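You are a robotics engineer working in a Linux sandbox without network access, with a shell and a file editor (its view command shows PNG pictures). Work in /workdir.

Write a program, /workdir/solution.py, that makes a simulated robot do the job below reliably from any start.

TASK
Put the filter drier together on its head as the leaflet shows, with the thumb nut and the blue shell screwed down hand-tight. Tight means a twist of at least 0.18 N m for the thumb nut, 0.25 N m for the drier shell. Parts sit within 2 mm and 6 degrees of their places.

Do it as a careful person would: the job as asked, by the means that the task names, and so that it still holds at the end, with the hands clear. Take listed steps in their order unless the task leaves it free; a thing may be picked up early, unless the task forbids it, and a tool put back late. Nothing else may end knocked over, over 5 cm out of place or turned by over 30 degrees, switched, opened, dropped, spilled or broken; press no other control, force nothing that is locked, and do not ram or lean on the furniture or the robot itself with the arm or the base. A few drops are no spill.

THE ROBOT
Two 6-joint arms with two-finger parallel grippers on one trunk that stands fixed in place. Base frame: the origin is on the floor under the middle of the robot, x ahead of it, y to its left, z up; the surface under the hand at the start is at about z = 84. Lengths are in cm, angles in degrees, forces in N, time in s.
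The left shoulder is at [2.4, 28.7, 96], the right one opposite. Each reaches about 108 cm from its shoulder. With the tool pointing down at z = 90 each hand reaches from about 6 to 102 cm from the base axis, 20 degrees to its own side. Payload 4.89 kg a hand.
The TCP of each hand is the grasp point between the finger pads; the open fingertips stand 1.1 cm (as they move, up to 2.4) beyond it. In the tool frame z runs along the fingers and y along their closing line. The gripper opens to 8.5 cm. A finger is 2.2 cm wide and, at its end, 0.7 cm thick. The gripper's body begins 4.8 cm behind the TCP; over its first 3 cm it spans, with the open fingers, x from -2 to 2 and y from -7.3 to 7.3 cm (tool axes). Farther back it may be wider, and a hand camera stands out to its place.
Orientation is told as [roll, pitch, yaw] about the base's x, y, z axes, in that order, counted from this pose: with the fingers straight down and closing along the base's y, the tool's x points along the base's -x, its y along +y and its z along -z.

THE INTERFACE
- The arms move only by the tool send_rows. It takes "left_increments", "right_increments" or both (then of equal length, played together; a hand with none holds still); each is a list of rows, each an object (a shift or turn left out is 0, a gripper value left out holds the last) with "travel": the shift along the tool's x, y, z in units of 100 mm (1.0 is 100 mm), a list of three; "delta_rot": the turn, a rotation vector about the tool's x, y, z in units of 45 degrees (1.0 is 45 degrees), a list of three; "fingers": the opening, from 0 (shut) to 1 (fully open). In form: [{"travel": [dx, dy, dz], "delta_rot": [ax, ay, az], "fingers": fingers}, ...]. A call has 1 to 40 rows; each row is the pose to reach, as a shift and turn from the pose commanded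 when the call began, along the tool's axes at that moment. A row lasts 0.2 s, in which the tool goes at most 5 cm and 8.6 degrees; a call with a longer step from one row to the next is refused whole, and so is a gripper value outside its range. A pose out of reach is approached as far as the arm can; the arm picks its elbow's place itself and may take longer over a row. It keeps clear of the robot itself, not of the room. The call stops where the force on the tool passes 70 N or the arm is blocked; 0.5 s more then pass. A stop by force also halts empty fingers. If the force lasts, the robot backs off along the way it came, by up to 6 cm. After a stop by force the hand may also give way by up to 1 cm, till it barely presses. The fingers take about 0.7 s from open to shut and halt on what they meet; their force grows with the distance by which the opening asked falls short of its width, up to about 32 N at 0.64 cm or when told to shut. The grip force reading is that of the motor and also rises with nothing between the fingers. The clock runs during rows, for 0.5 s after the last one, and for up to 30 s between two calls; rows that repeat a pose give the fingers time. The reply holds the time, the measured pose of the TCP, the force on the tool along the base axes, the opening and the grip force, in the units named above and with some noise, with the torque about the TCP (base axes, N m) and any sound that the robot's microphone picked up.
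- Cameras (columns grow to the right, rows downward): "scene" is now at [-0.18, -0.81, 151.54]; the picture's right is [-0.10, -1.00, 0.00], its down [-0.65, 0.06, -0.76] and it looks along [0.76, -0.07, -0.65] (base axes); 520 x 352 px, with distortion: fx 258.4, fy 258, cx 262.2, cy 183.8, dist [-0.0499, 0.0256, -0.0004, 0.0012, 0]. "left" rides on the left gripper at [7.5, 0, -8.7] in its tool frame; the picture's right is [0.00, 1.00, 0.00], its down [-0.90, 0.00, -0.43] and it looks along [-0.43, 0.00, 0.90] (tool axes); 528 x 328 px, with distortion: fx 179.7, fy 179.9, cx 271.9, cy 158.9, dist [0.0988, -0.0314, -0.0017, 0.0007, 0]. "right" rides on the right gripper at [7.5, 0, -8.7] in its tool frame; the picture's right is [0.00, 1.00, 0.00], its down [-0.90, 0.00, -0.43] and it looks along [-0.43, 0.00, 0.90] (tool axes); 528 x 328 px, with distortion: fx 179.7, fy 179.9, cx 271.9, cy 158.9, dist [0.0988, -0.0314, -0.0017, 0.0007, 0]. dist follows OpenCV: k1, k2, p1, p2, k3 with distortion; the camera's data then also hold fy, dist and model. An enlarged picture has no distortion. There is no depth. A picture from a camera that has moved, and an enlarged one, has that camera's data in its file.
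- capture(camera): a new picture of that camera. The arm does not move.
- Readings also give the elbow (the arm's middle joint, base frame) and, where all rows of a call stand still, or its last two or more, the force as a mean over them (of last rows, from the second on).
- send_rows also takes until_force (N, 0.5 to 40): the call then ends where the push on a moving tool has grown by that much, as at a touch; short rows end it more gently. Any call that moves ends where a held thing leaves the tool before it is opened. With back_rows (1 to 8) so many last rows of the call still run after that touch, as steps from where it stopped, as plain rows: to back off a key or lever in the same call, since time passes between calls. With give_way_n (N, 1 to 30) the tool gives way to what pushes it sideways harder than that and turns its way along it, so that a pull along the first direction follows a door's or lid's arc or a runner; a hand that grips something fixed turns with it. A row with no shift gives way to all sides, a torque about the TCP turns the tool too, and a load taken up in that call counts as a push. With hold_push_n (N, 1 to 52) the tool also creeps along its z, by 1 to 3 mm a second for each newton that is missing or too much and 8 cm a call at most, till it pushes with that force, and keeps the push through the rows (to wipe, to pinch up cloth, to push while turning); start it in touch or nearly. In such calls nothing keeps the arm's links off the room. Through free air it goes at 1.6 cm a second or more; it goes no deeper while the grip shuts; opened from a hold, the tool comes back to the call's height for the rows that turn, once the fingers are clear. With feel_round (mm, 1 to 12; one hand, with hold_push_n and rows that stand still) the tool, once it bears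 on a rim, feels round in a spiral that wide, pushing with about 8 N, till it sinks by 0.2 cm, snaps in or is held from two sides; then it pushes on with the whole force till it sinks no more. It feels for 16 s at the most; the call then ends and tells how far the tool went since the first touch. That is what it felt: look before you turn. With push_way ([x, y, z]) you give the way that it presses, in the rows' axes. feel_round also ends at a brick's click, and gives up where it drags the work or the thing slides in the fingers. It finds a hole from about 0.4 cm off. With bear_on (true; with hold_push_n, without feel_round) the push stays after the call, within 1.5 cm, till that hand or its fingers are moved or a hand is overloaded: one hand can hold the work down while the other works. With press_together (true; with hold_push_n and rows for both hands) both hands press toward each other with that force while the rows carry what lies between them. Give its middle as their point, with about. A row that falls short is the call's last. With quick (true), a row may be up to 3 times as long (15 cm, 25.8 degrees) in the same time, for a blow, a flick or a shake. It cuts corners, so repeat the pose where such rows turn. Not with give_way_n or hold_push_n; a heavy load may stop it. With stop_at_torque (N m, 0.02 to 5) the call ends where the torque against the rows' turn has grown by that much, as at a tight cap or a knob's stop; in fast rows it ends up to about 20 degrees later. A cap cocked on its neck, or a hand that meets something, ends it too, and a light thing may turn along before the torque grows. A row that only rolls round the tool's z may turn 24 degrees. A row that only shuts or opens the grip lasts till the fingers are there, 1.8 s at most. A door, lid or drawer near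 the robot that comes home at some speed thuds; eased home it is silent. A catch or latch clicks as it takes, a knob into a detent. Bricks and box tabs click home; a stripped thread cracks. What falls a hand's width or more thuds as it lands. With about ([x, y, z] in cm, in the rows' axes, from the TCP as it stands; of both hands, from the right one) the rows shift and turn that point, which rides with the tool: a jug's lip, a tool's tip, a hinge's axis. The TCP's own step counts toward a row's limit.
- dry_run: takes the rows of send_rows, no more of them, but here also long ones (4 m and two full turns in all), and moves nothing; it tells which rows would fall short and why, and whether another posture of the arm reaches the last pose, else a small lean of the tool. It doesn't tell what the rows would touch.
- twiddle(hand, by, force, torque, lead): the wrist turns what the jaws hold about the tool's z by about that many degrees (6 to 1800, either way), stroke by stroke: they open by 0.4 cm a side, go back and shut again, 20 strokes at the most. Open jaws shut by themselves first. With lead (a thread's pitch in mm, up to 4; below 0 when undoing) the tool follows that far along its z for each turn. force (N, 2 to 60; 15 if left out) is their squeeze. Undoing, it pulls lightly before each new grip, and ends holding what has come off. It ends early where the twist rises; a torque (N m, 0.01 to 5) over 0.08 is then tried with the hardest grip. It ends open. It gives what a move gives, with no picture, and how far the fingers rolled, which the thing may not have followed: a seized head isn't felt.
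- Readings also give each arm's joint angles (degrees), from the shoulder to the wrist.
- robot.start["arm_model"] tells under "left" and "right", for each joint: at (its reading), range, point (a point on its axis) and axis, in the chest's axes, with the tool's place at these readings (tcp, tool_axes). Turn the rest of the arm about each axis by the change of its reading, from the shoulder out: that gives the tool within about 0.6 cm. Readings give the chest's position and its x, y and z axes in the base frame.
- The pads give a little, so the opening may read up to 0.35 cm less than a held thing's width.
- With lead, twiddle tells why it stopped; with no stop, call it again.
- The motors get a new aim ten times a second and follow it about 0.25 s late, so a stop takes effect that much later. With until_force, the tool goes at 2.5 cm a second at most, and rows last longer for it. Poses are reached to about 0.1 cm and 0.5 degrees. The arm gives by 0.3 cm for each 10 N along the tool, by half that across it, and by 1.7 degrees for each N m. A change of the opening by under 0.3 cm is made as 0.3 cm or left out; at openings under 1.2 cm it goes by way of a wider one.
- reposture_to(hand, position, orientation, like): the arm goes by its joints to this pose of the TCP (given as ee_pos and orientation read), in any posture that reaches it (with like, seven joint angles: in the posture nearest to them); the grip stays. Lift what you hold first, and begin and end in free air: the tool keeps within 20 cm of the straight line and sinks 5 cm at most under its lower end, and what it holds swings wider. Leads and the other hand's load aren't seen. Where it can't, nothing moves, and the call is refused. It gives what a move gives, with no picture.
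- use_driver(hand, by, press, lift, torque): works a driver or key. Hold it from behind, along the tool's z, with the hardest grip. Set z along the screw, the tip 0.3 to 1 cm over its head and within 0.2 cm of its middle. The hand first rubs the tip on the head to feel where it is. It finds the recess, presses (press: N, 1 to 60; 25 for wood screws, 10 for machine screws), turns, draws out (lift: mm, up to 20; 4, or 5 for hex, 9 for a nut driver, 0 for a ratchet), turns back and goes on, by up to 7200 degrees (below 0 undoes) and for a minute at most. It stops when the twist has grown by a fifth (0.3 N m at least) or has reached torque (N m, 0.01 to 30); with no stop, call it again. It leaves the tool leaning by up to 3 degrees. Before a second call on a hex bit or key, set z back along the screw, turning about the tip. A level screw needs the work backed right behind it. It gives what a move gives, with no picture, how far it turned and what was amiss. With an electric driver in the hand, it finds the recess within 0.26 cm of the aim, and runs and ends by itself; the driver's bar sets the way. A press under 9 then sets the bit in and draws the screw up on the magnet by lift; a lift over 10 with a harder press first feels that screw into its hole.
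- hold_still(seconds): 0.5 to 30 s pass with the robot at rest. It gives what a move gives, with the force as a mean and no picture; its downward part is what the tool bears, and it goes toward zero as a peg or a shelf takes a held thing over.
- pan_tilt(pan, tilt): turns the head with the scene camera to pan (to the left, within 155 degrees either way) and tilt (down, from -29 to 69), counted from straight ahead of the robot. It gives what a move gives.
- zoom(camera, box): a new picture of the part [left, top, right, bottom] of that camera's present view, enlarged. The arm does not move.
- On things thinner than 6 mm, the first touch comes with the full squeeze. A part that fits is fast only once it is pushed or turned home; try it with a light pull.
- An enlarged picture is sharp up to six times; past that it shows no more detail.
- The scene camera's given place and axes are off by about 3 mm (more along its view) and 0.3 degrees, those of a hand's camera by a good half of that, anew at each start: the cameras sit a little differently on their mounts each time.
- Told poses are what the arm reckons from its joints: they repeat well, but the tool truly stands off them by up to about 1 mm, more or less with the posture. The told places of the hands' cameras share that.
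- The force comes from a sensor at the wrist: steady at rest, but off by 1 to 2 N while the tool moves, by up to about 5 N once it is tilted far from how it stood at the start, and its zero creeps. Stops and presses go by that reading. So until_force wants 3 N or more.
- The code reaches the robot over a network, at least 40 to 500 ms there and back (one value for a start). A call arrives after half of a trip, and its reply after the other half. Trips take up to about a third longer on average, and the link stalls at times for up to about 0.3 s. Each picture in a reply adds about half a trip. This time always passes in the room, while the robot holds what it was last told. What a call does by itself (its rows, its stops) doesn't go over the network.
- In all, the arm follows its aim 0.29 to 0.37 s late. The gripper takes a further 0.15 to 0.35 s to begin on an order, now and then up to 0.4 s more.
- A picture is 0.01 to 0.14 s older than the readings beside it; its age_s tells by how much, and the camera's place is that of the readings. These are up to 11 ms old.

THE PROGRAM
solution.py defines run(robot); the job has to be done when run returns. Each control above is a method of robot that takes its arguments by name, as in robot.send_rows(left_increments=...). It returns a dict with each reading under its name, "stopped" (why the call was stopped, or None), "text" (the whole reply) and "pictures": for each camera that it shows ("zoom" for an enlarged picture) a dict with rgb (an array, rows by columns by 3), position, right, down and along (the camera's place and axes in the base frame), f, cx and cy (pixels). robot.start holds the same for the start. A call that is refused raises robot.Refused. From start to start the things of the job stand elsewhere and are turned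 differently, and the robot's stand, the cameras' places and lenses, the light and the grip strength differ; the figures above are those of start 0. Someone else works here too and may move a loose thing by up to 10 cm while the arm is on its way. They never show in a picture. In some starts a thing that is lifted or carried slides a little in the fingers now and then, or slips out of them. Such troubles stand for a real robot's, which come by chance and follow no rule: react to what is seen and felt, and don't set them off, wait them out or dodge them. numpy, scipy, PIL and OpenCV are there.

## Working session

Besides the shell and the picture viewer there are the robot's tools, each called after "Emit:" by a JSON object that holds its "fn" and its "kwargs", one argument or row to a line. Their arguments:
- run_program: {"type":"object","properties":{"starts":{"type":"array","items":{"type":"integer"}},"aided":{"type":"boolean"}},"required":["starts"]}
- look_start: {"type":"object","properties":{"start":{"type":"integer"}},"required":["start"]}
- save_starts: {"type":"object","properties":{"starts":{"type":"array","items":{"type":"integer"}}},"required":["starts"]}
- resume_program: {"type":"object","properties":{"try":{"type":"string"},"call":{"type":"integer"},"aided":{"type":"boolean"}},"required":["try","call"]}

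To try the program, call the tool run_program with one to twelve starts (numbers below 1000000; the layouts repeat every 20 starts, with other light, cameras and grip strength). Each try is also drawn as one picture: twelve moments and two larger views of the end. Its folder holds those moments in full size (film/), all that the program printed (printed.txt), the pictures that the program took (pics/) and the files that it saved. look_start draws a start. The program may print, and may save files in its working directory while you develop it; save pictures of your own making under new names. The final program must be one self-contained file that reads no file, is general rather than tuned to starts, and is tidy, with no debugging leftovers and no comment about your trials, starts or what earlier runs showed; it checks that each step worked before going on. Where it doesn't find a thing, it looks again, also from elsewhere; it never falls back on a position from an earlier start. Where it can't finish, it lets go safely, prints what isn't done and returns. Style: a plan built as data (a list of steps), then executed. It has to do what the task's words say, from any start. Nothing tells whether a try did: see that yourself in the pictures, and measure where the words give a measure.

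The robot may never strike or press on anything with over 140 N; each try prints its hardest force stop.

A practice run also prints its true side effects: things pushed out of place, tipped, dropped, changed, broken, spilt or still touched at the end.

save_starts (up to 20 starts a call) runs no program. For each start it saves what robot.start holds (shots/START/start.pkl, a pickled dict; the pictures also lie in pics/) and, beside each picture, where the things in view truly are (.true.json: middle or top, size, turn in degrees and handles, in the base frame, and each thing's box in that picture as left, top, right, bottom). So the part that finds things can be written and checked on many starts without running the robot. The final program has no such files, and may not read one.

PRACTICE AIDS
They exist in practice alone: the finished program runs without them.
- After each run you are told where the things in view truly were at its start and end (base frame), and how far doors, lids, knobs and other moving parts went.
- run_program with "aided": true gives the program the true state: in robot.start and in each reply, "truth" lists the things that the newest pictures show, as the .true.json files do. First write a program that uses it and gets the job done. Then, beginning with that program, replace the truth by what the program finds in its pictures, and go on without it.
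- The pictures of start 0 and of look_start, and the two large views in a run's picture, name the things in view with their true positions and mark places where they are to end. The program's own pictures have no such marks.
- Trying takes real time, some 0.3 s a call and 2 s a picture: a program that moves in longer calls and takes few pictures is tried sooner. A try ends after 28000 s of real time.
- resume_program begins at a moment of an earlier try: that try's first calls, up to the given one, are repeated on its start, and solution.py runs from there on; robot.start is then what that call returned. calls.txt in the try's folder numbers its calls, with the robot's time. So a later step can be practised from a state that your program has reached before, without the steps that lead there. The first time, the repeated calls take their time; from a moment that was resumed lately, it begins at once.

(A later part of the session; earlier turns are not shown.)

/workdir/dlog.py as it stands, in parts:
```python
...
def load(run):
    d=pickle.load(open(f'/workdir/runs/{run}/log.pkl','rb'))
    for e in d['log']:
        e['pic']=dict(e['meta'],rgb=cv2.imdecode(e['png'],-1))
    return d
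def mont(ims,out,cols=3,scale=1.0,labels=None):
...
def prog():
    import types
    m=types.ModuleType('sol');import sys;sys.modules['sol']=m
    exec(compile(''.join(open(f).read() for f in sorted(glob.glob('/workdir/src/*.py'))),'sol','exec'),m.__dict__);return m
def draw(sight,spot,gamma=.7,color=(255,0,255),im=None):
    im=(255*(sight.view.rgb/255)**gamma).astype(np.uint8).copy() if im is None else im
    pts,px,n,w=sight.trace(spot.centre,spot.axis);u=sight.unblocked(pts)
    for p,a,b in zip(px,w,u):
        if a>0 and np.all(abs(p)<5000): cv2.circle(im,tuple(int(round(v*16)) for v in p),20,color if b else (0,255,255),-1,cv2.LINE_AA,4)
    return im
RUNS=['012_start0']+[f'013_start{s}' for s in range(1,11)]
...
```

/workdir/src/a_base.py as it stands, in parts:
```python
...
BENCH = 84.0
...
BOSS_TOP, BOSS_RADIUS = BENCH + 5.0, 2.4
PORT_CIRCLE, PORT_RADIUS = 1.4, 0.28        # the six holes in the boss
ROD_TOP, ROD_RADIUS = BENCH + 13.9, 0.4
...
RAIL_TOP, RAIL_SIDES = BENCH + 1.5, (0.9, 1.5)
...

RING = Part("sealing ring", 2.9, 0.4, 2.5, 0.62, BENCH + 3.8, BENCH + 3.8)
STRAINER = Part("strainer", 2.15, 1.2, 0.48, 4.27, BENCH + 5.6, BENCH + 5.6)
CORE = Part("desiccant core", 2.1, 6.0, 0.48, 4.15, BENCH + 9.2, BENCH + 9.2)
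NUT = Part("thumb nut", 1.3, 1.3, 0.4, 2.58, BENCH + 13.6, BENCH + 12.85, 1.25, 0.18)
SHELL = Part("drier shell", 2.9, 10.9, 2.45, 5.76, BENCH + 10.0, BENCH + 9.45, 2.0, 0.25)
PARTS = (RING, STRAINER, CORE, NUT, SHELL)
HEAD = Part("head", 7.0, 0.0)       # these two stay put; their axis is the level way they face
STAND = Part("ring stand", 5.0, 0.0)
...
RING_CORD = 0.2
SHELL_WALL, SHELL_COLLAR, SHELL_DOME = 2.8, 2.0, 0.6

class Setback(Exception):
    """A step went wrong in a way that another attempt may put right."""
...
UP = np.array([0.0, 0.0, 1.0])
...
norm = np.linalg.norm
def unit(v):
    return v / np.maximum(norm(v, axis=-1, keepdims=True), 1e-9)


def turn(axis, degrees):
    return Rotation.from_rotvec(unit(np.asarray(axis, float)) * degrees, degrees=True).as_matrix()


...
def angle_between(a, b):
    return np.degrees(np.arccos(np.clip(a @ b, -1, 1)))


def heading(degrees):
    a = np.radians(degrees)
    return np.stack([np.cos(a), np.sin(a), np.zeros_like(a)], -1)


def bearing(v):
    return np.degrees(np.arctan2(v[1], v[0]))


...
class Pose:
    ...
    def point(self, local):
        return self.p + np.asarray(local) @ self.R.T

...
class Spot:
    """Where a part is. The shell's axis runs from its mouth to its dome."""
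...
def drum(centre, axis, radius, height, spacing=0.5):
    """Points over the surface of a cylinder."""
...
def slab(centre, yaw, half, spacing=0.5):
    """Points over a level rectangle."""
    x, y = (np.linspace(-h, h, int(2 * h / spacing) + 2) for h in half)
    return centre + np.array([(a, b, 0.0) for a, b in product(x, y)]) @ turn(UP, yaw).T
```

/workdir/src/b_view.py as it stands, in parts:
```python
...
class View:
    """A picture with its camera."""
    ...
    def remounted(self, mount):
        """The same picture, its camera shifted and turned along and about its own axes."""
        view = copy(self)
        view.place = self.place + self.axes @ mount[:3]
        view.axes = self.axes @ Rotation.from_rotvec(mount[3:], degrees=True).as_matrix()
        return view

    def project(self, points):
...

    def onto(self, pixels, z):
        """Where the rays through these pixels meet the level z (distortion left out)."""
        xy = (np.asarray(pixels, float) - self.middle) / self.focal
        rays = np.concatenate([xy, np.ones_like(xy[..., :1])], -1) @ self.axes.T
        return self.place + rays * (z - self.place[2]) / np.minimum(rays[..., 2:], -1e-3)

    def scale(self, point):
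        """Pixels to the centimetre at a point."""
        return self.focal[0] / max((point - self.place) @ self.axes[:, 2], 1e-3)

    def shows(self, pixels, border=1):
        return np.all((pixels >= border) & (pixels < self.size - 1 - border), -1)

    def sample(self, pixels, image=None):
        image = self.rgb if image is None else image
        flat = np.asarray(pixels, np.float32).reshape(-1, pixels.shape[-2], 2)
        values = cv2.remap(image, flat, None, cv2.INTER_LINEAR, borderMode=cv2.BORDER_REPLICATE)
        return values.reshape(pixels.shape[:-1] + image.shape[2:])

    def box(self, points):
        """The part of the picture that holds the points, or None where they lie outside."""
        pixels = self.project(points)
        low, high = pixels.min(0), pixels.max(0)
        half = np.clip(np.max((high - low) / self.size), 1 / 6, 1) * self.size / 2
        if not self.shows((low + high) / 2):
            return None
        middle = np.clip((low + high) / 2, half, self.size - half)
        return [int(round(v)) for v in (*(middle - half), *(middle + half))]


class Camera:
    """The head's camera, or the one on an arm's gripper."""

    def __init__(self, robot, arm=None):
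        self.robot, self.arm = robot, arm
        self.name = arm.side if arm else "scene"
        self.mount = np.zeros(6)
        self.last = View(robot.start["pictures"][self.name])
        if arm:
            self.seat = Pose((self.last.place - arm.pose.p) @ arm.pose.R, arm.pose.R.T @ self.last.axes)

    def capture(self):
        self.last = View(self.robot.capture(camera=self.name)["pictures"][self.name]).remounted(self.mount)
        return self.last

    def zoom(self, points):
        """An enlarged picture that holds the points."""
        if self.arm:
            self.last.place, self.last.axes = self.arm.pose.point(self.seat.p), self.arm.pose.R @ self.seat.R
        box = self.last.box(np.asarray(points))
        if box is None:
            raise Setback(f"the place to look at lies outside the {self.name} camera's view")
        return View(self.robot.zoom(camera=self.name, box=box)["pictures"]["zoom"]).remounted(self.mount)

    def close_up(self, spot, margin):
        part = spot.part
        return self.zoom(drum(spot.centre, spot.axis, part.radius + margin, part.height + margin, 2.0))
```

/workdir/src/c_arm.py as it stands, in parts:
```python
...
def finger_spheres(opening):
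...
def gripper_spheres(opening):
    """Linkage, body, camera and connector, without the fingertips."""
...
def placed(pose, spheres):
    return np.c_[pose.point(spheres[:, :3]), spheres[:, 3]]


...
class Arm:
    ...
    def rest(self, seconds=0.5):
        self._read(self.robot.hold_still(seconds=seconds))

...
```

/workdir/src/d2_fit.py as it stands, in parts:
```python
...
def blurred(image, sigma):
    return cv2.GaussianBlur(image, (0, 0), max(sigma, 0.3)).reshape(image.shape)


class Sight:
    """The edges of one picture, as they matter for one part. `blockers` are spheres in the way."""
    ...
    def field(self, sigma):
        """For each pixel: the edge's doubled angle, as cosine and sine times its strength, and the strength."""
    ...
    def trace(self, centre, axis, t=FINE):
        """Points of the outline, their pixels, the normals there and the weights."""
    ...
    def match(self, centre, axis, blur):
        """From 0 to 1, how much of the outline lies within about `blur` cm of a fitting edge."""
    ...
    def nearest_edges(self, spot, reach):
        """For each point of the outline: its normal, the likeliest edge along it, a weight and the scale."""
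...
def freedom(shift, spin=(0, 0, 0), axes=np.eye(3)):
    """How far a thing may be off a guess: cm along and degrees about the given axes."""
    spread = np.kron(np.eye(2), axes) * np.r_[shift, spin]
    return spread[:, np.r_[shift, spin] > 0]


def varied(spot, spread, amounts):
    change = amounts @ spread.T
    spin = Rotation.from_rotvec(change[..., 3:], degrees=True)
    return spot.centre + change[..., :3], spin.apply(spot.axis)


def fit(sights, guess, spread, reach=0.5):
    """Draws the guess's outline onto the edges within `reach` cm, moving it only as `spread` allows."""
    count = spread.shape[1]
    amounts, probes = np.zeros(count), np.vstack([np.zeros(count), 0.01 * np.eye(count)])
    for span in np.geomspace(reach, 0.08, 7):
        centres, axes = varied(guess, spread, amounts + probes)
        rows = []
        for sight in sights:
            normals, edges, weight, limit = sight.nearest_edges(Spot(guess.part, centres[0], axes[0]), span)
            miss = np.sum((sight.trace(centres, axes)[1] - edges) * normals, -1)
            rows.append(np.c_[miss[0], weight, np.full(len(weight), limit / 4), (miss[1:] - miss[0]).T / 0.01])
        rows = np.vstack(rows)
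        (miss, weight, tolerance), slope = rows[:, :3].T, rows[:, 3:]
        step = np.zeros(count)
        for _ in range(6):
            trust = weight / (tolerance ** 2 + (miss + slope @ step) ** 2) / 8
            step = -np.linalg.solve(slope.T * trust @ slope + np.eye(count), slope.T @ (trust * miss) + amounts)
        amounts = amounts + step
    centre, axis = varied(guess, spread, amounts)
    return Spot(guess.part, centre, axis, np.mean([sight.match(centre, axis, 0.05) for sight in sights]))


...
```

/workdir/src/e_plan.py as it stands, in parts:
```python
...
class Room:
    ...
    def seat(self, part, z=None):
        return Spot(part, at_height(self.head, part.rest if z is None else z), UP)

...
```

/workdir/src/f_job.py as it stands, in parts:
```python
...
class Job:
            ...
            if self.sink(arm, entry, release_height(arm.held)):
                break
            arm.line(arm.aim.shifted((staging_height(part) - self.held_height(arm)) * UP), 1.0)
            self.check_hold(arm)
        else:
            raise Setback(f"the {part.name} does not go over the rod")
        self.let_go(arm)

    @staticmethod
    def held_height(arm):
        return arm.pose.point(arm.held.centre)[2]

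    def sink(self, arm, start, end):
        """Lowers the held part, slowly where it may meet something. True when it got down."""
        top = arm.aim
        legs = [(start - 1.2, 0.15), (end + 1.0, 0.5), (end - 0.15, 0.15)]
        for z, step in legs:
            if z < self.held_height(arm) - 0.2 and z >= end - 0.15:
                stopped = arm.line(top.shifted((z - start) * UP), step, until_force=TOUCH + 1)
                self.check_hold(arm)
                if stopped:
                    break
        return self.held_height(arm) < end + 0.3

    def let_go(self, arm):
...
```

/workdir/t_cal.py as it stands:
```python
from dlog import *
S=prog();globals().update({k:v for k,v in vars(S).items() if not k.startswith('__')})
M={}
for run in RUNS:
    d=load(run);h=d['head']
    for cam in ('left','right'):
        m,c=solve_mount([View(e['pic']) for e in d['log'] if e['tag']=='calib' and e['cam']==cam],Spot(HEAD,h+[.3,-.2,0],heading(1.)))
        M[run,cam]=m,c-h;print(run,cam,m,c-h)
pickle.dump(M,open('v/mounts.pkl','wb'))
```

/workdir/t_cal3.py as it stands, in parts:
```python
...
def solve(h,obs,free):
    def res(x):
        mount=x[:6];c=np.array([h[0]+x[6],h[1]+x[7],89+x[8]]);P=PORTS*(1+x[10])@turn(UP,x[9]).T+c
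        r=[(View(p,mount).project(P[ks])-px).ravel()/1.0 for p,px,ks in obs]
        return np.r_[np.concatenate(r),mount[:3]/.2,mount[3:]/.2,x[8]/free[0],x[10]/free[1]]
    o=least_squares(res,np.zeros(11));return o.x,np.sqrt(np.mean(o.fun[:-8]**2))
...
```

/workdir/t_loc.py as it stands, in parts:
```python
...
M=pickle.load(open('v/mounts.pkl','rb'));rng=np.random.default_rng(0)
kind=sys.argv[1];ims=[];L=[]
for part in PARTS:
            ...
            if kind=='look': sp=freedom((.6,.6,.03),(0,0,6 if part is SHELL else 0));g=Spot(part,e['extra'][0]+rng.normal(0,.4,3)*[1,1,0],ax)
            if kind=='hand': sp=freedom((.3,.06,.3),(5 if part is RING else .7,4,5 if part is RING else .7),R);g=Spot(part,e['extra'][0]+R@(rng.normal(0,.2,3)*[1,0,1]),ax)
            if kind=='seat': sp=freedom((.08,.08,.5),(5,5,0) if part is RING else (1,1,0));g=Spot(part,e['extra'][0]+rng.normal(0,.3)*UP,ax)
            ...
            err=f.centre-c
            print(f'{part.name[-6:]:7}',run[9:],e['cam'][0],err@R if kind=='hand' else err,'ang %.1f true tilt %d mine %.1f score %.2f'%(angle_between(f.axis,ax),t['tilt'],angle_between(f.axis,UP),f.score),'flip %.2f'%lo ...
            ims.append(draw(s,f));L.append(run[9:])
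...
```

View /workdir/v/a.png

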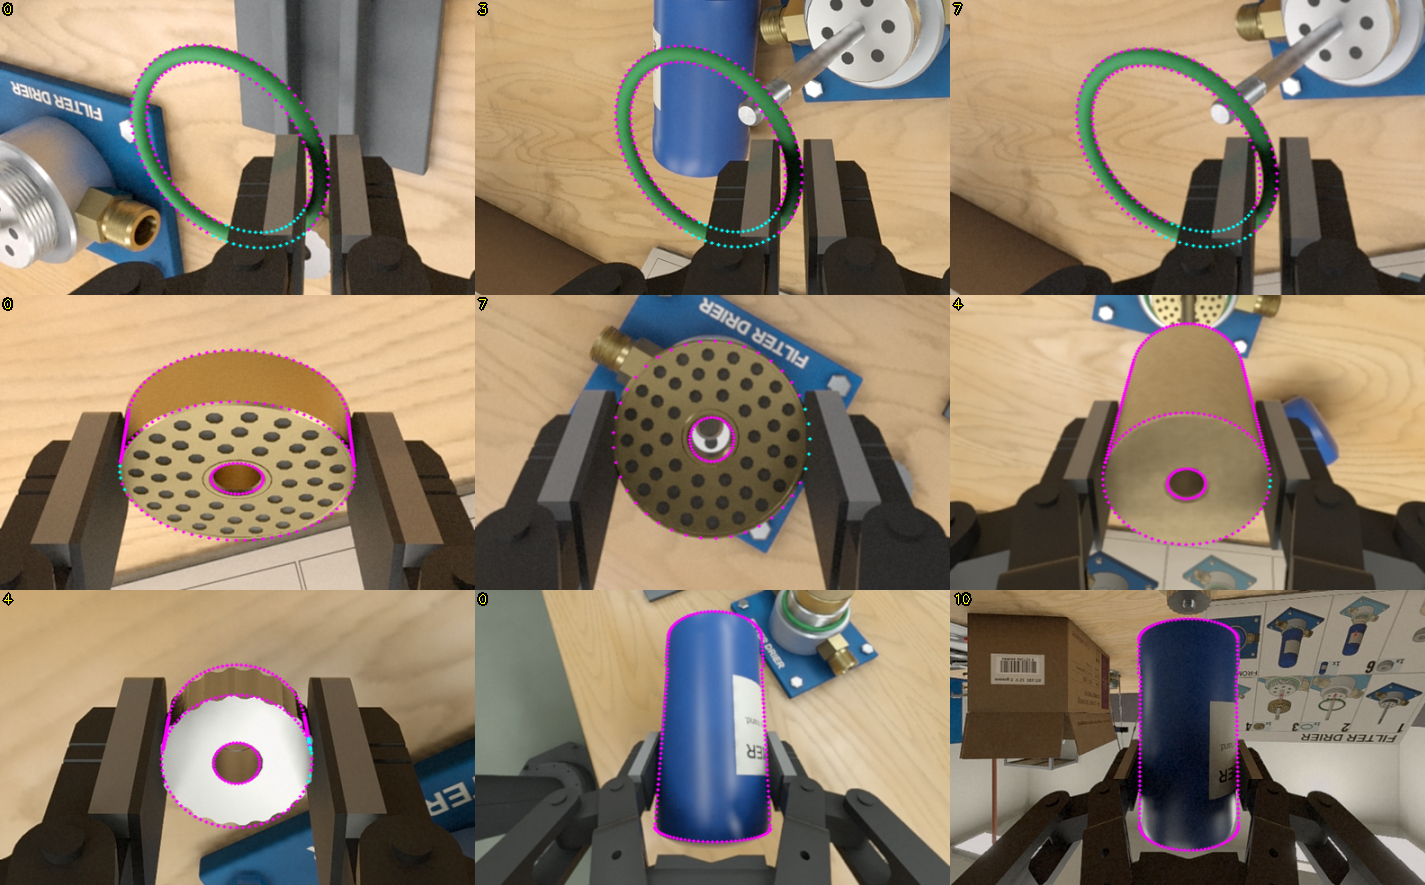

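```bash
cd /workdir && sed -i 's/PORT_CIRCLE, PORT_RADIUS = 1.4, 0.28 /PORT_CIRCLE, PORT_RADIUS = 1.407, 0.28/' src/a_base.py && python3 - <<'E'
s=open('/workdir/src/d2_fit.py').read()
a=s.index('def fit(')
s=s[:a]+'''def fit(sights, guess, spread, reach=0.5, start=0.0):
    """Draws the guess's outline onto the edges within `reach` cm, moving it only as `spread` allows."""
    count = spread.shape[1]
    amounts, probes = start + np.zeros(count), np.vstack([np.zeros(count), 0.01 * np.eye(count)])
    for span in np.geomspace(reach, 0.08, 7):
        centres, axes = varied(guess, spread, amounts + probes)
        rows = []
        for sight in sights:
            normals, edges, weight, limit = sight.nearest_edges(Spot(guess.part, centres[0], axes[0]), span)
            miss = np.sum((sight.trace(centres, axes)[1] - edges) * normals, -1)
            rows.append(np.c_[miss[0], weight, np.full(len(weight), limit / 4), (miss[1:] - miss[0]).T / 0.01])
        rows = np.vstack(rows)
        (miss, weight, tolerance), slope = rows[:, :3].T, rows[:, 3:]
        step = np.zeros(count)
        for _ in range(6):
            trust = weight / (tolerance ** 2 + (miss + slope @ step) ** 2) / 30
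            step = -np.linalg.solve(slope.T * trust @ slope + np.eye(count), slope.T @ (trust * miss) + amounts)
        amounts = amounts + step
    centre, axis = varied(guess, spread, amounts)
    return Spot(guess.part, centre, axis, np.mean([sight.match(centre, axis, 0.05) for sight in sights]))


def best_guesses(sights, centres, axes, blur, count):
    """Indices of the few guesses whose outlines match best, no two of them alike."""
    scores = np.concatenate([sum(sight.match(centres[k:k + 2000], axes[k:k + 2000], blur) for sight in sights)
                             for k in range(0, len(centres), 2000)] + [np.zeros(0)])
    best = []
    while len(best) < count and scores.max(initial=0) > 0:
        k = scores.argmax()
        best.append(k)
        scores[(norm(centres - centres[k], axis=1) < 5 * blur) & (axes @ axes[k] > 0.8)] = 0
    return best


def locate(sights, guess, spread, blur=0.15):
    """Searches all round a guess, then fits."""
    amounts = qmc.Halton(spread.shape[1], scramble=False).random(3000) * 4 - 2
    starts = [0.0, *amounts[best_guesses(sights, *varied(guess, spread, amounts), blur, 3)]]
    return max((fit(sights, guess, spread, 3 * blur, start) for start in starts), key=lambda spot: spot.score)
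'''
open('/workdir/src/d2_fit.py','w').write(s)
E
python3 t_cal.py > /dev/null
cat > t_dim.py <<'E'
from dlog import *
import sys
S=prog();globals().update({k:v for k,v in vars(S).items() if not k.startswith('__')})
M=pickle.load(open('v/mounts.pkl','rb'))
R_={}
for run in RUNS:
    d=load(run)
    for e in d['log']:
        kind,_,name=e['tag'].partition(' ')
        if kind not in('look','hand','seat'): continue
        part=[p for p in PARTS if p.name==name][0]
        m,off=M[run,e['cam']];v=View(e['pic']).remounted(m);p,R,op,held=e['arms'][e['cam']];pose=Pose(p,R)
        t=e['truth'][name];c=np.array(t['centre'])+off;ax=e['extra'][1]
        if part is not SHELL and t['tilt']>1: continue
        if kind=='seat' and part is RING: continue
        if part is NUT and c[2]<85: c[2]=84.65
        s=Sight(v,part,placed(pose,np.vstack([finger_spheres(op),gripper_spheres(op)])))
        f=fit([s],Spot(part,c,ax),freedom((.05,.05,.003),(0,0,.5) if abs(ax[2])<.5 else (0,0,0)),.2)
        n,ed,w,_=s.nearest_edges(f,.12);pts,px,_,_=s.trace(f.centre,f.axis)
        rad=pts-f.centre;rad-=dot(rad,f.axis)*f.axis;rad=unit(rad)
        dr=dot(v.project(pts+.01*rad)-px,n)[:,0]/.01;dz=dot(v.project(pts+.01*f.axis*np.sign(dot(pts-f.centre,f.axis)))-px,n)[:,0]/.01
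        o=dot(ed-px,n)[:,0];cur=np.arange(len(o))//41;lev=(pts-f.centre)@f.axis
        if part is SHELL: cur=np.where(cur==5,5,np.where(cur>=3,np.where(lev<-3.5,3,4),np.where(lev<0,0,1)))
        elif part is RING: cur=cur//2
        else: cur=np.where(cur==1,0,np.where(cur==4,3,cur))
        for k in set(cur): R_.setdefault((name,k),[]).append(np.c_[o,dr,dz,w][cur==k])
for key in sorted(R_):
    A=np.vstack(R_[key]);A=A[A[:,3]>.05]
    if len(A)<20: continue
    w=np.sqrt(A[:,3])
    o=least_squares(lambda x:np.r_[w*(A[:,0]-A[:,1]*x[0]-A[:,2]*x[1]),x[1]*20],[0,0],loss='soft_l1',f_scale=.5)
    o1=least_squares(lambda x:w*(A[:,0]-A[:,1]*x[0]),[0],loss='soft_l1',f_scale=.5)
    print(key[0],int(key[1]),len(A),'dr,dz(outward)',o.x.round(3).tolist(),'dr only %.3f'%o1.x[0])
E
python3 t_dim.py
```

```text
desiccant core 0 1378 dr,dz(outward) [-0.01, -0.019] dr only -0.009
desiccant core 2 718 dr,dz(outward) [-0.007, 0.001] dr only -0.007
desiccant core 3 1377 dr,dz(outward) [-0.008, 0.0] dr only -0.008
desiccant core 5 688 dr,dz(outward) [-0.027, -0.05] dr only -0.016
drier shell 0 695 dr,dz(outward) [-0.018, -0.012] dr only -0.027
drier shell 1 608 dr,dz(outward) [-0.018, 0.013] dr only -0.011
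drier shell 3 244 dr,dz(outward) [-0.032, 0.014] dr only -0.032
drier shell 4 1141 dr,dz(outward) [-0.005, 0.051] dr only -0.005
sealing ring 0 1211 dr,dz(outward) [0.001, -0.018] dr only -0.008
sealing ring 1 1217 dr,dz(outward) [-0.041, -0.042] dr only -0.017
strainer 0 960 dr,dz(outward) [-0.01, -0.009] dr only -0.010
strainer 2 164 dr,dz(outward) [-0.006, -0.018] dr only -0.014
strainer 3 328 dr,dz(outward) [-0.011, -0.0] dr only -0.011
strainer 5 798 dr,dz(outward) [-0.003, -0.015] dr only -0.003
thumb nut 0 1684 dr,dz(outward) [-0.021, 0.002] dr only -0.021
thumb nut 2 454 dr,dz(outward) [-0.004, -0.031] dr only -0.012
thumb nut 3 1573 dr,dz(outward) [-0.029, 0.0] dr only -0.029
thumb nut 5 836 dr,dz(outward) [0.007, 0.0] dr only 0.007
```

```bash
cd /workdir && python3 - <<'E'
s=open('/workdir/src/a_base.py').read()
s=s.replace('"sealing ring", 2.9, 0.4','"sealing ring", 2.89, 0.4').replace('"strainer", 2.15,','"strainer", 2.14,').replace('core", 2.1, 6.0, 0.48','core", 2.09, 6.0, 0.465').replace('nut", 1.3, 1.3, 0.4,','nut", 1.275, 1.3, 0.405,').replace('shell", 2.9, 10.9','shell", 2.875, 10.9').replace('= 2.8, 2.0, 0.6','= 2.79, 2.0, 0.6')
open('/workdir/src/a_base.py','w').write(s)
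s=open('/workdir/t_loc.py').read()
s=s.replace("sp=freedom((.3,.06,.3),(5 if part is RING else .7,4,5 if part is RING else .7),R)","sp=freedom((.3,.06,.2),(5 if part is RING else .4,2,5 if part is RING else .4),R)")
s=s.replace("            print(f'{part","            E.setdefault(part.name,[]).append(np.r_[err@R if kind=='hand' else err,err[:2]@R[:2,0]/norm(R[:2,0]) if kind=='hand' else 0,angle_between(f.axis,UP)-t['tilt'],f.score])\n            if len(sys.argv)>2: print(f'{part").replace("ims=[];L=[]","ims=[];L=[];E={}")
s+='''for k,a in E.items(): a=np.array(a);print(f'{k:15}',len(a),'mean',a.mean(0),'std',a.std(0),'min score %.2f'%a[:,-1].min())\n'''
open('/workdir/t_loc.py','w').write(s)
E
python3 t_loc.py look; python3 t_loc.py hand;  python3 t_loc.py seat
```

```text
sealing ring    11 mean [-0.01 -0.   -0.    0.    0.    0.89] std [0.02 0.03 0.   0.   0.   0.02] min score 0.87
strainer        5 mean [-0.01  0.   -0.    0.    0.    0.79] std [0.02 0.03 0.   0.   0.   0.04] min score 0.75
desiccant core  5 mean [-0.   -0.02 -0.    0.    0.    0.68] std [0.02 0.03 0.   0.   0.   0.04] min score 0.64
thumb nut       4 mean [ 0.01 -0.01 -0.05  0.    0.    0.8 ] std [0.02 0.04 0.   0.   0.   0.02] min score 0.77
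drier shell     4 mean [-0.06 -0.15  0.    0.    0.    0.85] std [0.05 0.14 0.   0.   0.   0.06] min score 0.78
sealing ring    21 mean [-0.04  0.01  0.06 -0.04 -0.56  0.83] std [0.09 0.04 0.15 0.09 1.4  0.1 ] min score 0.50
strainer        10 mean [-0.07  0.02  0.12 -0.02  0.29  0.76] std [0.1  0.02 0.1  0.09 0.17 0.06] min score 0.62
desiccant core  9 mean [-0.01 -0.01  0.07 -0.02  0.28  0.73] std [0.08 0.04 0.1  0.09 0.13 0.11] min score 0.44
thumb nut       9 mean [-0.02  0.02  0.03 -0.02  0.35  0.72] std [0.07 0.04 0.06 0.08 0.16 0.02] min score 0.67
drier shell     8 mean [-0.13  0.   -0.06 -0.11  0.09  0.71] std [0.16 0.05 0.11 0.17 0.62 0.09] min score 0.54
sealing ring    10 mean [ 0.01 -0.01  0.05  0.   -2.89  0.42] std [0.02 0.05 0.16 0.   4.12 0.08] min score 0.29
strainer        5 mean [0.01 0.02 0.03 0.   0.15 0.76] std [0.03 0.03 0.08 0.   0.1  0.05] min score 0.66
desiccant core  4 mean [ 0.01 -0.02 -0.11  0.    0.35  0.58] std [0.06 0.03 0.11 0.   0.12 0.11] min score 0.39
thumb nut       8 mean [ 0.04  0.01 -0.09  0.    0.15  0.68] std [0.04 0.04 0.1  0.   0.05 0.03] min score 0.65
drier shell     8 mean [ 0.01 -0.01  0.1   0.    0.2   0.73] std [0.06 0.04 0.11 0.   0.14 0.08] min score 0.54
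```

View /workdir/v/a.png

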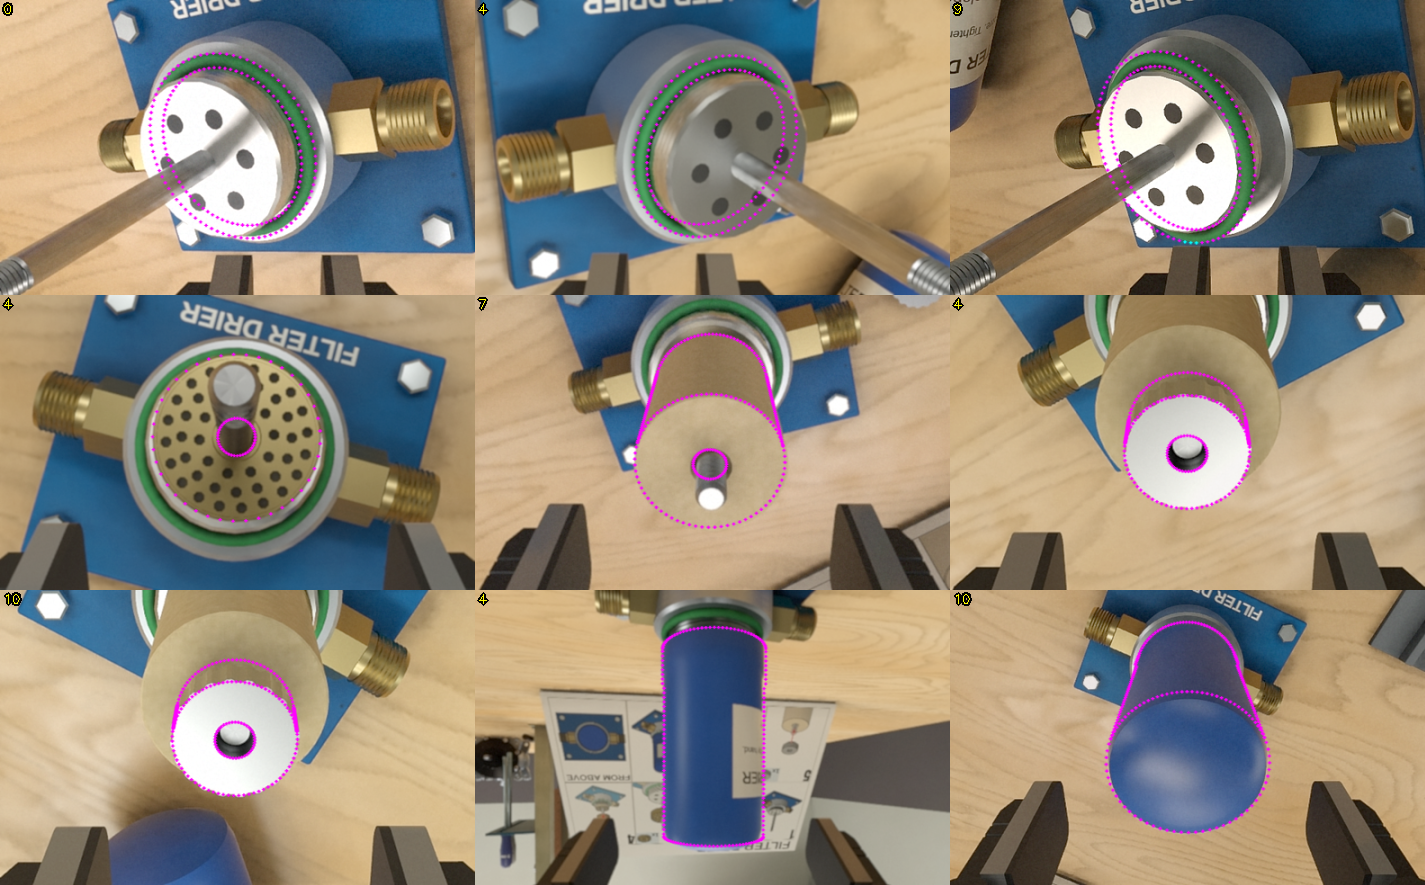

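```bash
cd /workdir && cat > t_rob.py <<'E'
from dlog import *
import sys,time
S=prog();globals().update({k:v for k,v in vars(S).items() if not k.startswith('__')})
M=pickle.load(open('v/mounts.pkl','rb'));rng=np.random.default_rng(0)
def locate2(sights,guess,spread,blur=.25,n=1500,keep=4):
    scatter=qmc.Halton(spread.shape[1],scramble=False).random(n)*4-2
    amounts=scatter
    for b,shrink in ((blur,.3),(blur*.6,0)):
        best=amounts[best_guesses(sights,*varied(guess,spread,amounts),b,keep)]
        if shrink: amounts=(best[:,None]+shrink*scatter[:n//keep]).reshape(-1,spread.shape[1])
    return max((fit(sights,guess,spread,.6,st) for st in [0.,*best[:3]]),key=lambda s:s.score)
cases=[]
for run in RUNS:
    d=load(run)
    for e in d['log']:
        kind,_,name=e['tag'].partition(' ')
        if kind!='hand': continue
        part=[p for p in PARTS if p.name==name][0]
        m,off=M[run,e['cam']];v=View(e['pic']).remounted(m);p,R,op,held=e['arms'][e['cam']];pose=Pose(p,R)
        t=e['truth'][name];c=np.array(t['centre'])+off;ax=e['extra'][1]
        s=Sight(v,part,placed(pose,np.vstack([finger_spheres(op),gripper_spheres(op)])))
        sp=freedom((.4,.08,.4),(5,5,5) if part is RING else (.5,5,.5),R)
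        ref=fit([s],Spot(part,c,ax),sp,.4)
        g=Spot(part,c+R@(rng.uniform(-.7,.7,3)*[1,0,1]),turn(R[:,1],rng.uniform(-8,8))@ax)
        out=[]
        for f in (lambda:locate([s],g,sp),lambda:locate([s],g,sp,.25),lambda:locate2([s],g,sp),lambda:locate2([s],g,sp,.35),lambda:fit([s],g,sp,1.2)):
            t0=time.time();r=f();out.append((norm(r.centre-ref.centre),time.time()-t0))
        cases.append((name,out,np.r_[(ref.centre-c)@R,angle_between(ref.axis,UP)-t['tilt'],ref.score]))
for p in PARTS:
    A=np.array([o for n,o,_ in cases if n==p.name]);B=np.array([b for n,_,b in cases if n==p.name]);print(p.name,len(A),(A[...,0]>.12).sum(0),A[...,1].mean(0),B.mean(0),B.std(0))
E
python3 t_rob.py
```

```text
sealing ring 21 [11 11 11 15 18] [0.1  0.1  0.09 0.07 0.01] [-0.02 -0.    0.02 -0.24  0.86] [0.05 0.02 0.09 0.57 0.02]
strainer 10 [5 5 4 4 6] [0.15 0.18 0.11 0.12 0.02] [-0.05  0.01  0.07  0.97  0.78] [0.07 0.01 0.06 0.57 0.05]
desiccant core 9 [2 2 2 2 5] [0.14 0.18 0.1  0.13 0.02] [-0.02  0.01  0.06  0.42  0.76] [0.03 0.03 0.08 0.18 0.03]
thumb nut 9 [1 1 1 1 4] [0.18 0.2  0.11 0.14 0.02] [-0.04  0.02  0.05  0.64  0.72] [0.06 0.04 0.08 0.11 0.02]
drier shell 8 [0 5 3 4 7] [0.16 0.17 0.1  0.13 0.02] [-0.06  0.01 -0.02  0.45  0.76] [0.05 0.02 0.06 1.25 0.07]
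```

```bash
cd /workdir && sed -i 's|trust = weight / (tolerance \*\* 2 + (miss + slope @ step) \*\* 2) / 30|trust = weight / (1 + ((miss + slope @ step) / tolerance) ** 2) / 10|' src/d2_fit.py && python3 t_rob.py
```

```text
sealing ring 21 [ 2  2  1 10  3] [0.09 0.09 0.08 0.06 0.01] [-0.05 -0.01  0.07  0.05  0.87] [0.05 0.04 0.07 0.45 0.02]
strainer 10 [1 3 4 1 5] [0.14 0.18 0.1  0.11 0.02] [-0.07  0.01  0.08  3.86  0.79] [0.09 0.02 0.07 1.88 0.04]
desiccant core 9 [0 0 0 0 4] [0.15 0.18 0.1  0.12 0.02] [-0.03  0.01  0.07  0.43  0.77] [0.04 0.03 0.09 0.21 0.03]
thumb nut 9 [1 1 1 1 5] [0.15 0.17 0.1  0.13 0.02] [-0.11  0.03  0.13  1.76  0.74] [0.04 0.04 0.09 0.54 0.02]
drier shell 8 [0 1 0 0 1] [0.14 0.16 0.1  0.11 0.01] [-0.06  0.02 -0.02  0.51  0.77] [0.06 0.03 0.06 1.31 0.07]
```

```bash
cd /workdir
python3 - <<'E'
s=open('/workdir/src/b_view.py').read()
a=s.index('class Camera:')
s=s[:a]+'''def stitched(tiles):
    """One picture from enlarged ones that were all taken from the same place."""
    view = copy(tiles[len(tiles) // 2])
    low = np.min([-tile.middle / tile.focal for tile in tiles], 0)
    high = np.max([(tile.size - tile.middle) / tile.focal for tile in tiles], 0)
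    view.middle = -low * view.focal
    view.rgb = np.zeros((*((high - low) * view.focal).astype(int)[::-1], 3), np.float32)
    for tile in tiles:
        gain = view.focal / tile.focal
        cv2.warpAffine(tile.rgb, np.c_[np.diag(gain), view.middle - gain * tile.middle], tuple(view.size),
                       view.rgb, borderMode=cv2.BORDER_TRANSPARENT)
    return view


class Camera:
    """The head's camera, or the one on an arm's gripper."""

    def __init__(self, robot, arm=None):
        self.robot, self.arm = robot, arm
        self.name = arm.side if arm else "scene"
        self.mount = np.zeros(6)
        self.last = View(robot.start["pictures"][self.name])
        if arm:
            self.seat = Pose((self.last.place - arm.pose.p) @ arm.pose.R, arm.pose.R.T @ self.last.axes)

    def capture(self):
        self.last = View(self.robot.capture(camera=self.name)["pictures"][self.name])
        return self.last.remounted(self.mount)

    def _enlarge(self, low, high):
        box = [int(round(value)) for value in (*low, *high)]
        return View(self.robot.zoom(camera=self.name, box=box)["pictures"]["zoom"]).remounted(self.mount)

    def _bounds(self, points):
        if self.arm:
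            self.last.place, self.last.axes = self.arm.pose.point(self.seat.p), self.arm.pose.R @ self.seat.R
        pixels = self.last.project(points)
        pixels = pixels[self.last.shows(pixels)]
        if not len(pixels):
            raise Setback(f"the place to look at lies outside the {self.name} camera's view")
        return pixels.min(0), pixels.max(0)

    def close_up(self, spot, margin):
        """An enlarged picture of a part and what lies within `margin` of it."""
        part, size = spot.part, self.last.size
        low, high = self._bounds(drum(spot.centre, spot.axis, part.radius + margin, part.height + margin, 1.0))
        half = np.clip(np.max((high - low) / size), 1 / 6, 1) * size / 2
        middle = np.clip((low + high) / 2, half, size - half)
        return self._enlarge(middle - half, middle + half)

    def panorama(self, points, scale=12.0):
        """A picture of all the points, with about `scale` pixels to the centimetre."""
        low, high = self._bounds(points)
        size = self.last.size
        span = size / np.clip(scale / self.last.scale(points.mean(0)), 1, 6)
        counts = np.ceil(np.maximum(high - low - span, 0) / (0.92 * span)).astype(int) + 1
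        starts = [np.linspace(a, max(b - s, a), n) for a, b, s, n in zip(low, high, span, counts)]
        corners = np.minimum(list(product(*starts)), size - span)
        return stitched([self._enlarge(corner, corner + span) for corner in corners])
'''
a=s.index('    def box(self');b=s.index('def stitched')
s=s[:a].rstrip()+'\n\n\n'+s[b:]
a=s.index('    def onto(');b=s.index('    def scale(')
s=s[:a]+s[b:]
open('/workdir/src/b_view.py','w').write(s)
E
cat > t_mask.py <<'E'
from dlog import *
S=prog();globals().update({k:v for k,v in vars(S).items() if not k.startswith('__')})
from scipy import ndimage
def bare_bench(view, head):
    logs = blurred(np.log(view.rgb + 12), 0.7)
    near = view.project(slab(head, 0, (18, 24), 1.0)); near=near[view.shows(near)]
    warm, light = logs[..., 0] - logs[..., 2], logs.mean(-1)
    warm = warm / np.median(view.sample(near, warm)); light = light - np.median(view.sample(near, light))
    steep = np.sqrt(Sight(view, HEAD).field(1.0)[..., 2])
    wood = (warm > 0.6) & (light > -0.45)
    smooth = (steep < 0.14) & (warm > 0.1) & (light > -0.6)
    labels = ndimage.label(ndimage.binary_opening(smooth|wood, iterations=1))[0]
    big=np.bincount(labels[tuple(near.astype(int).T[::-1])],minlength=1);big[0]=0
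    return np.isin(labels,np.flatnonzero(big>20)),wood,smooth
ims=[]
for run in RUNS[:9]:
    d=load(run);h=d['head']
    e=[e for e in d['log'] if e['tag']=='survey' and e['kind']=='capture'][0];v=View(e['pic'])
    m,w,sm=bare_bench(v,h)
    im=v.rgb.copy();im[~m]=im[~m]*.5+[0,0,120];ims.append(im[30:270,60:460])
z=[e for e in d['log'] if e['tag']=='survey' and e['kind']=='zoom'][0];print(View(z['pic']).axes-v.axes,z['pic'].keys())
mont(ims,'a.png',3,1.2)
E
python3 t_mask.py
```

```text
[[0. 0. 0.]
 [0. 0. 0.]
 [0. 0. 0.]] dict_keys(['position', 'right', 'down', 'along', 'f', 'cx', 'cy', 'age_s', 'rgb'])
```

View /workdir/v/a.png

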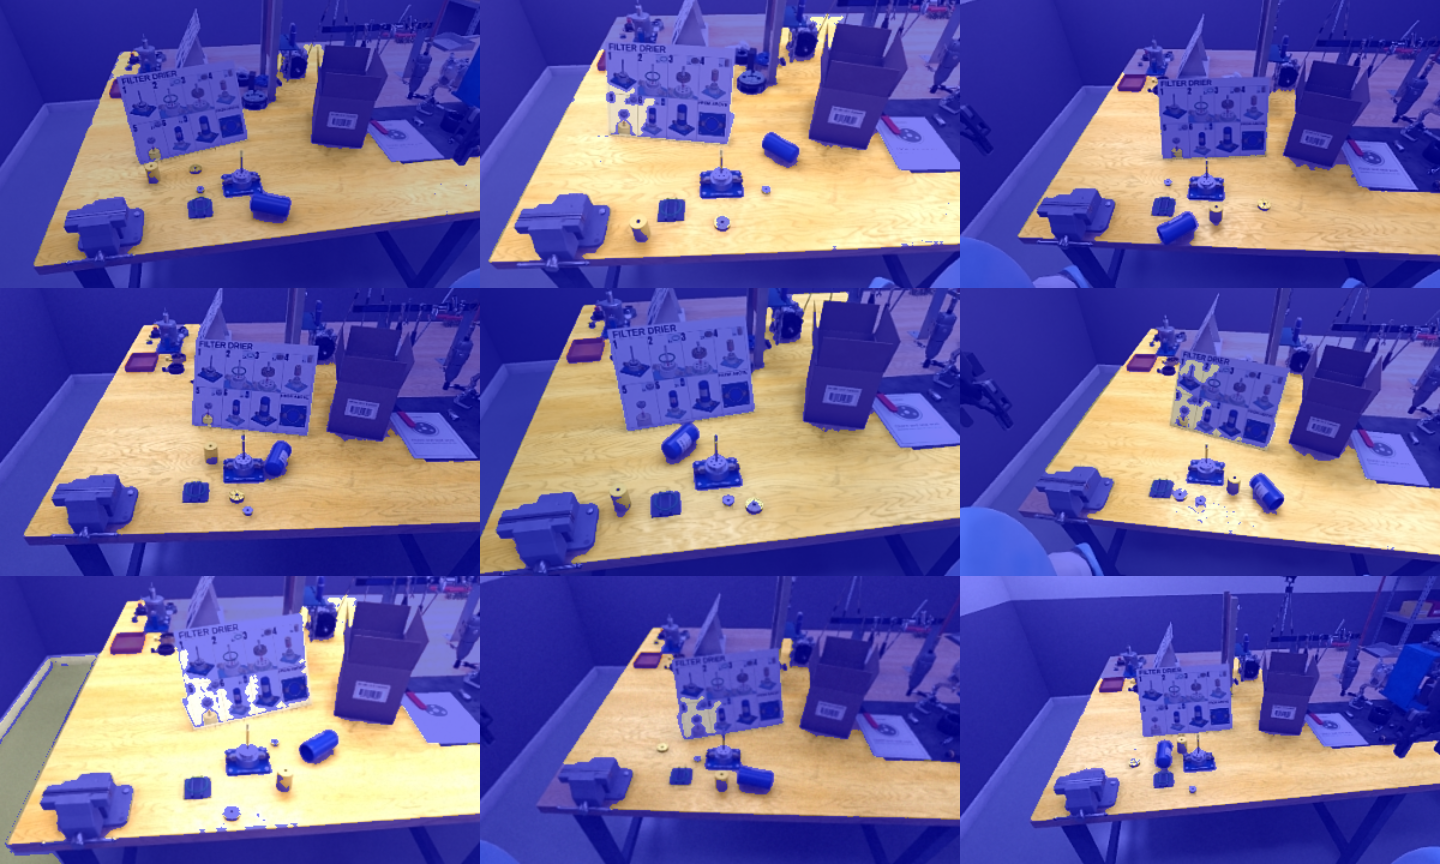

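```bash
cd /workdir && cat >> src/d3_find.py <<'E'


def tint(view, part):
    """From 0 to 1 for each pixel, how well its colour suits the thing."""
    red, green, blue = np.moveaxis(np.log(blurred(view.rgb, 1.0) + 12), -1, 0)
    if part is RING:
        return np.clip((green - np.maximum(red, blue) - 0.1) / 0.2, 0, 1)
    if part in (SHELL, HEAD):
        return np.clip((blue - red - 0.3) / 0.3, 0, 1)
    if part in (NUT, STAND):
        return np.clip((0.5 - abs(red - blue)) / 0.25, 0, 1)
    return np.clip((red - blue + 0.05) / 0.15, 0, 1)


def resting_ways(part, fallen):
    """(height of the middle, axis) for the ways in which a thing may rest."""
    if part in (HEAD, STAND):
        return [(BENCH, axis) for axis in heading(np.arange(-90, 90, 15))]
    if part is RING:
        return [(BENCH + RING_CORD if fallen else RAIL_TOP + RING_CORD, UP)]
    if (part is SHELL) == fallen:
        return [(BENCH + part.height / 2, axis) for axis in ([UP, -UP] if part is SHELL else [UP])]
    return [(BENCH + part.radius, axis) for axis in heading(np.arange(0, 360 if part is SHELL else 180, 15))]


def search(view, part, cells, fallen=False, count=5):
    """Fits of a thing's outline at the most promising of the places on the bench, the best first."""
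    sight = Sight(view, part)
    reach = int(part.radius * view.scale(cells.mean(0))) if part in (RING, HEAD) else 2
    likely = cv2.dilate(tint(view, part), np.ones((2 * reach + 1,) * 2))
    centres, axes = [], []
    for z, axis in resting_ways(part, fallen):
        places = cells + (z - BENCH) * UP
        pixels = view.project(places + (part.height / 2 if axis[2] else 0) * UP * (part is not SHELL))
        centres.append(places[view.shows(pixels) & (view.sample(pixels, likely) > 0.5)])
        axes.append(np.broadcast_to(axis, centres[-1].shape))
    centres, axes = np.vstack(centres), np.vstack(axes)
    spots = [fit([sight], Spot(part, centres[k], axes[k]), freedom((0.5, 0.5, 0.05), (0, 0, 8 * (axes[k, 2] == 0))))
             for k in best_guesses([sight], centres, axes, 0.2, count)]
    return sorted(spots, key=lambda spot: -spot.score)
E
python3 - <<'E'
s=open('/workdir/src/b_view.py').read()
a=s.index('    def sample(');b=s.index('def stitched')
s=s[:a]+'''    @staticmethod
    def sample(pixels, image):
        flat = np.asarray(pixels, np.float32).reshape(-1, 2)
        rows = np.pad(flat, ((0, -len(flat) % 256), (0, 0))).reshape(-1, 256, 2)
        values = cv2.remap(image, rows, None, cv2.INTER_LINEAR, borderMode=cv2.BORDER_REPLICATE)
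        return values.reshape(-1, *image.shape[2:])[:len(flat)].reshape(pixels.shape[:-1] + image.shape[2:])


'''+s[b:]
open('/workdir/src/b_view.py','w').write(s)
E
cat > t_glob.py <<'E'
from dlog import *
import sys,time
S=prog();globals().update({k:v for k,v in vars(S).items() if not k.startswith('__')})
ims=[];T={}
for run in RUNS:
    d=load(run);h=d['head']
    es=[e for e in d['log'] if e['tag']=='survey' and e['kind']=='zoom'][:4]
    v=stitched([View(e['pic']) for e in es]);cells=slab(h+[2,0,0],0,(30,36),.4);out=[];im=None
    for part in (HEAD,STAND)+PARTS:
        t0=time.time();sp=search(v,part,cells);T.setdefault(part.name,[]).append(time.time()-t0)
        c=h if part is HEAD else h+[-9,14,0] if part is STAND else np.array(es[0]['truth'][part.name]['centre'])
        good=[s for s in sp if norm(s.centre-c)<1.5];bad=[s for s in sp if norm(s.centre-c)>(6 if part in(SHELL,HEAD,STAND) else 2.5)]
        txt=f"{part.name.split()[-1][:5]} {good[0].score if good else -1:.2f}/{bad[0].score if bad else 0:.2f}"
        if part is SHELL and good:
            ax=heading(es[0]['truth'][part.name]['yaw']);txt+=' dir %.2f/%.2f'%(max([s.score for s in good if s.axis@ax>0]+[0]),max([s.score for s in good if s.axis@ax<0]+[0]))
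        if part is STAND and good: txt+=str((good[0].centre-c)[:2].round(1))+'%.0f'%bearing(good[0].axis)
        out.append(txt)
        s=Sight(v,part)
        if good: im=draw(s,good[0],im=im)
        if bad and part in(CORE,NUT,STRAINER): im=draw(s,bad[0],im=im,color={CORE:(255,0,0),NUT:(0,0,255),STRAINER:(0,160,0)}[part])
    print(run[9:],' '.join(out));ims.append(im)
print({k:round(np.mean(t),2) for k,t in T.items()})
mont([ims[i] for i in (0,3,6,8)],'a.png',2,.62)
E
python3 t_glob.py
```

```text
0 head 0.61/0.31 stand -1.00/0.37 ring 0.90/0.00 strai 0.85/0.65 core 0.77/0.44 nut 0.84/0.52 shell 0.72/0.00 dir 0.64/0.72
1 head 0.70/0.32 stand 0.63/0.38[0.1 0.4]0 ring 0.88/0.00 strai 0.92/0.55 core 0.75/0.49 nut 0.86/0.38 shell 0.73/0.51 dir 0.73/0.65
2 head 0.68/0.34 stand 0.63/0.37[-0.7 -0.3]-0 ring 0.88/0.00 strai 0.80/0.52 core 0.75/0.39 nut 0.86/0.70 shell 0.90/0.52 dir 0.90/0.00
3 head 0.64/0.32 stand -1.00/0.43 ring 0.90/0.00 strai 0.82/0.52 core 0.78/0.38 nut 0.86/0.42 shell 0.59/0.69 dir 0.59/0.00
4 head 0.69/0.37 stand -1.00/0.50 ring 0.90/0.00 strai 0.89/0.50 core 0.72/0.49 nut 0.84/0.49 shell 0.74/0.61 dir 0.74/0.00
5 head 0.69/0.36 stand 0.63/0.40[0.2 0.1]0 ring 0.88/0.00 strai 0.90/0.51 core 0.73/0.47 nut 0.77/0.44 shell 0.92/0.61 dir 0.92/0.88
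6 head 0.66/0.29 stand 0.60/0.34[0.2 0.1]-0 ring 0.90/0.00 strai 0.88/0.49 core 0.70/0.42 nut 0.85/0.54 shell 0.92/0.00 dir 0.92/0.87
7 head 0.62/0.36 stand -1.00/0.35 ring 0.89/0.00 strai 0.83/0.59 core 0.78/0.44 nut 0.83/0.54 shell 0.79/0.00 dir 0.78/0.79
8 head 0.66/0.35 stand -1.00/0.52 ring 0.90/0.00 strai 0.80/0.54 core 0.73/0.38 nut 0.86/0.45 shell 0.76/0.63 dir 0.76/0.64
9 head 0.69/0.28 stand 0.61/0.38[-0.3 -0.2]-0 ring 0.83/0.00 strai 0.82/0.64 core 0.74/0.39 nut 0.85/0.61 shell 0.90/0.59 dir 0.90/0.84
10 head 0.69/0.25 stand -1.00/0.43 ring 0.85/0.00 strai 0.84/0.48 core 0.73/0.44 nut 0.84/0.40 shell 0.68/0.49 dir 0.68/0.59
{'head': np.float64(4.85), 'ring stand': np.float64(2.45), 'sealing ring': np.float64(0.14), 'strainer': np.float64(0.81), 'desiccant core': np.float64(0.85), 'thumb nut': np.float64(0.5), 'drier shell': np.float64(1.06)}
```

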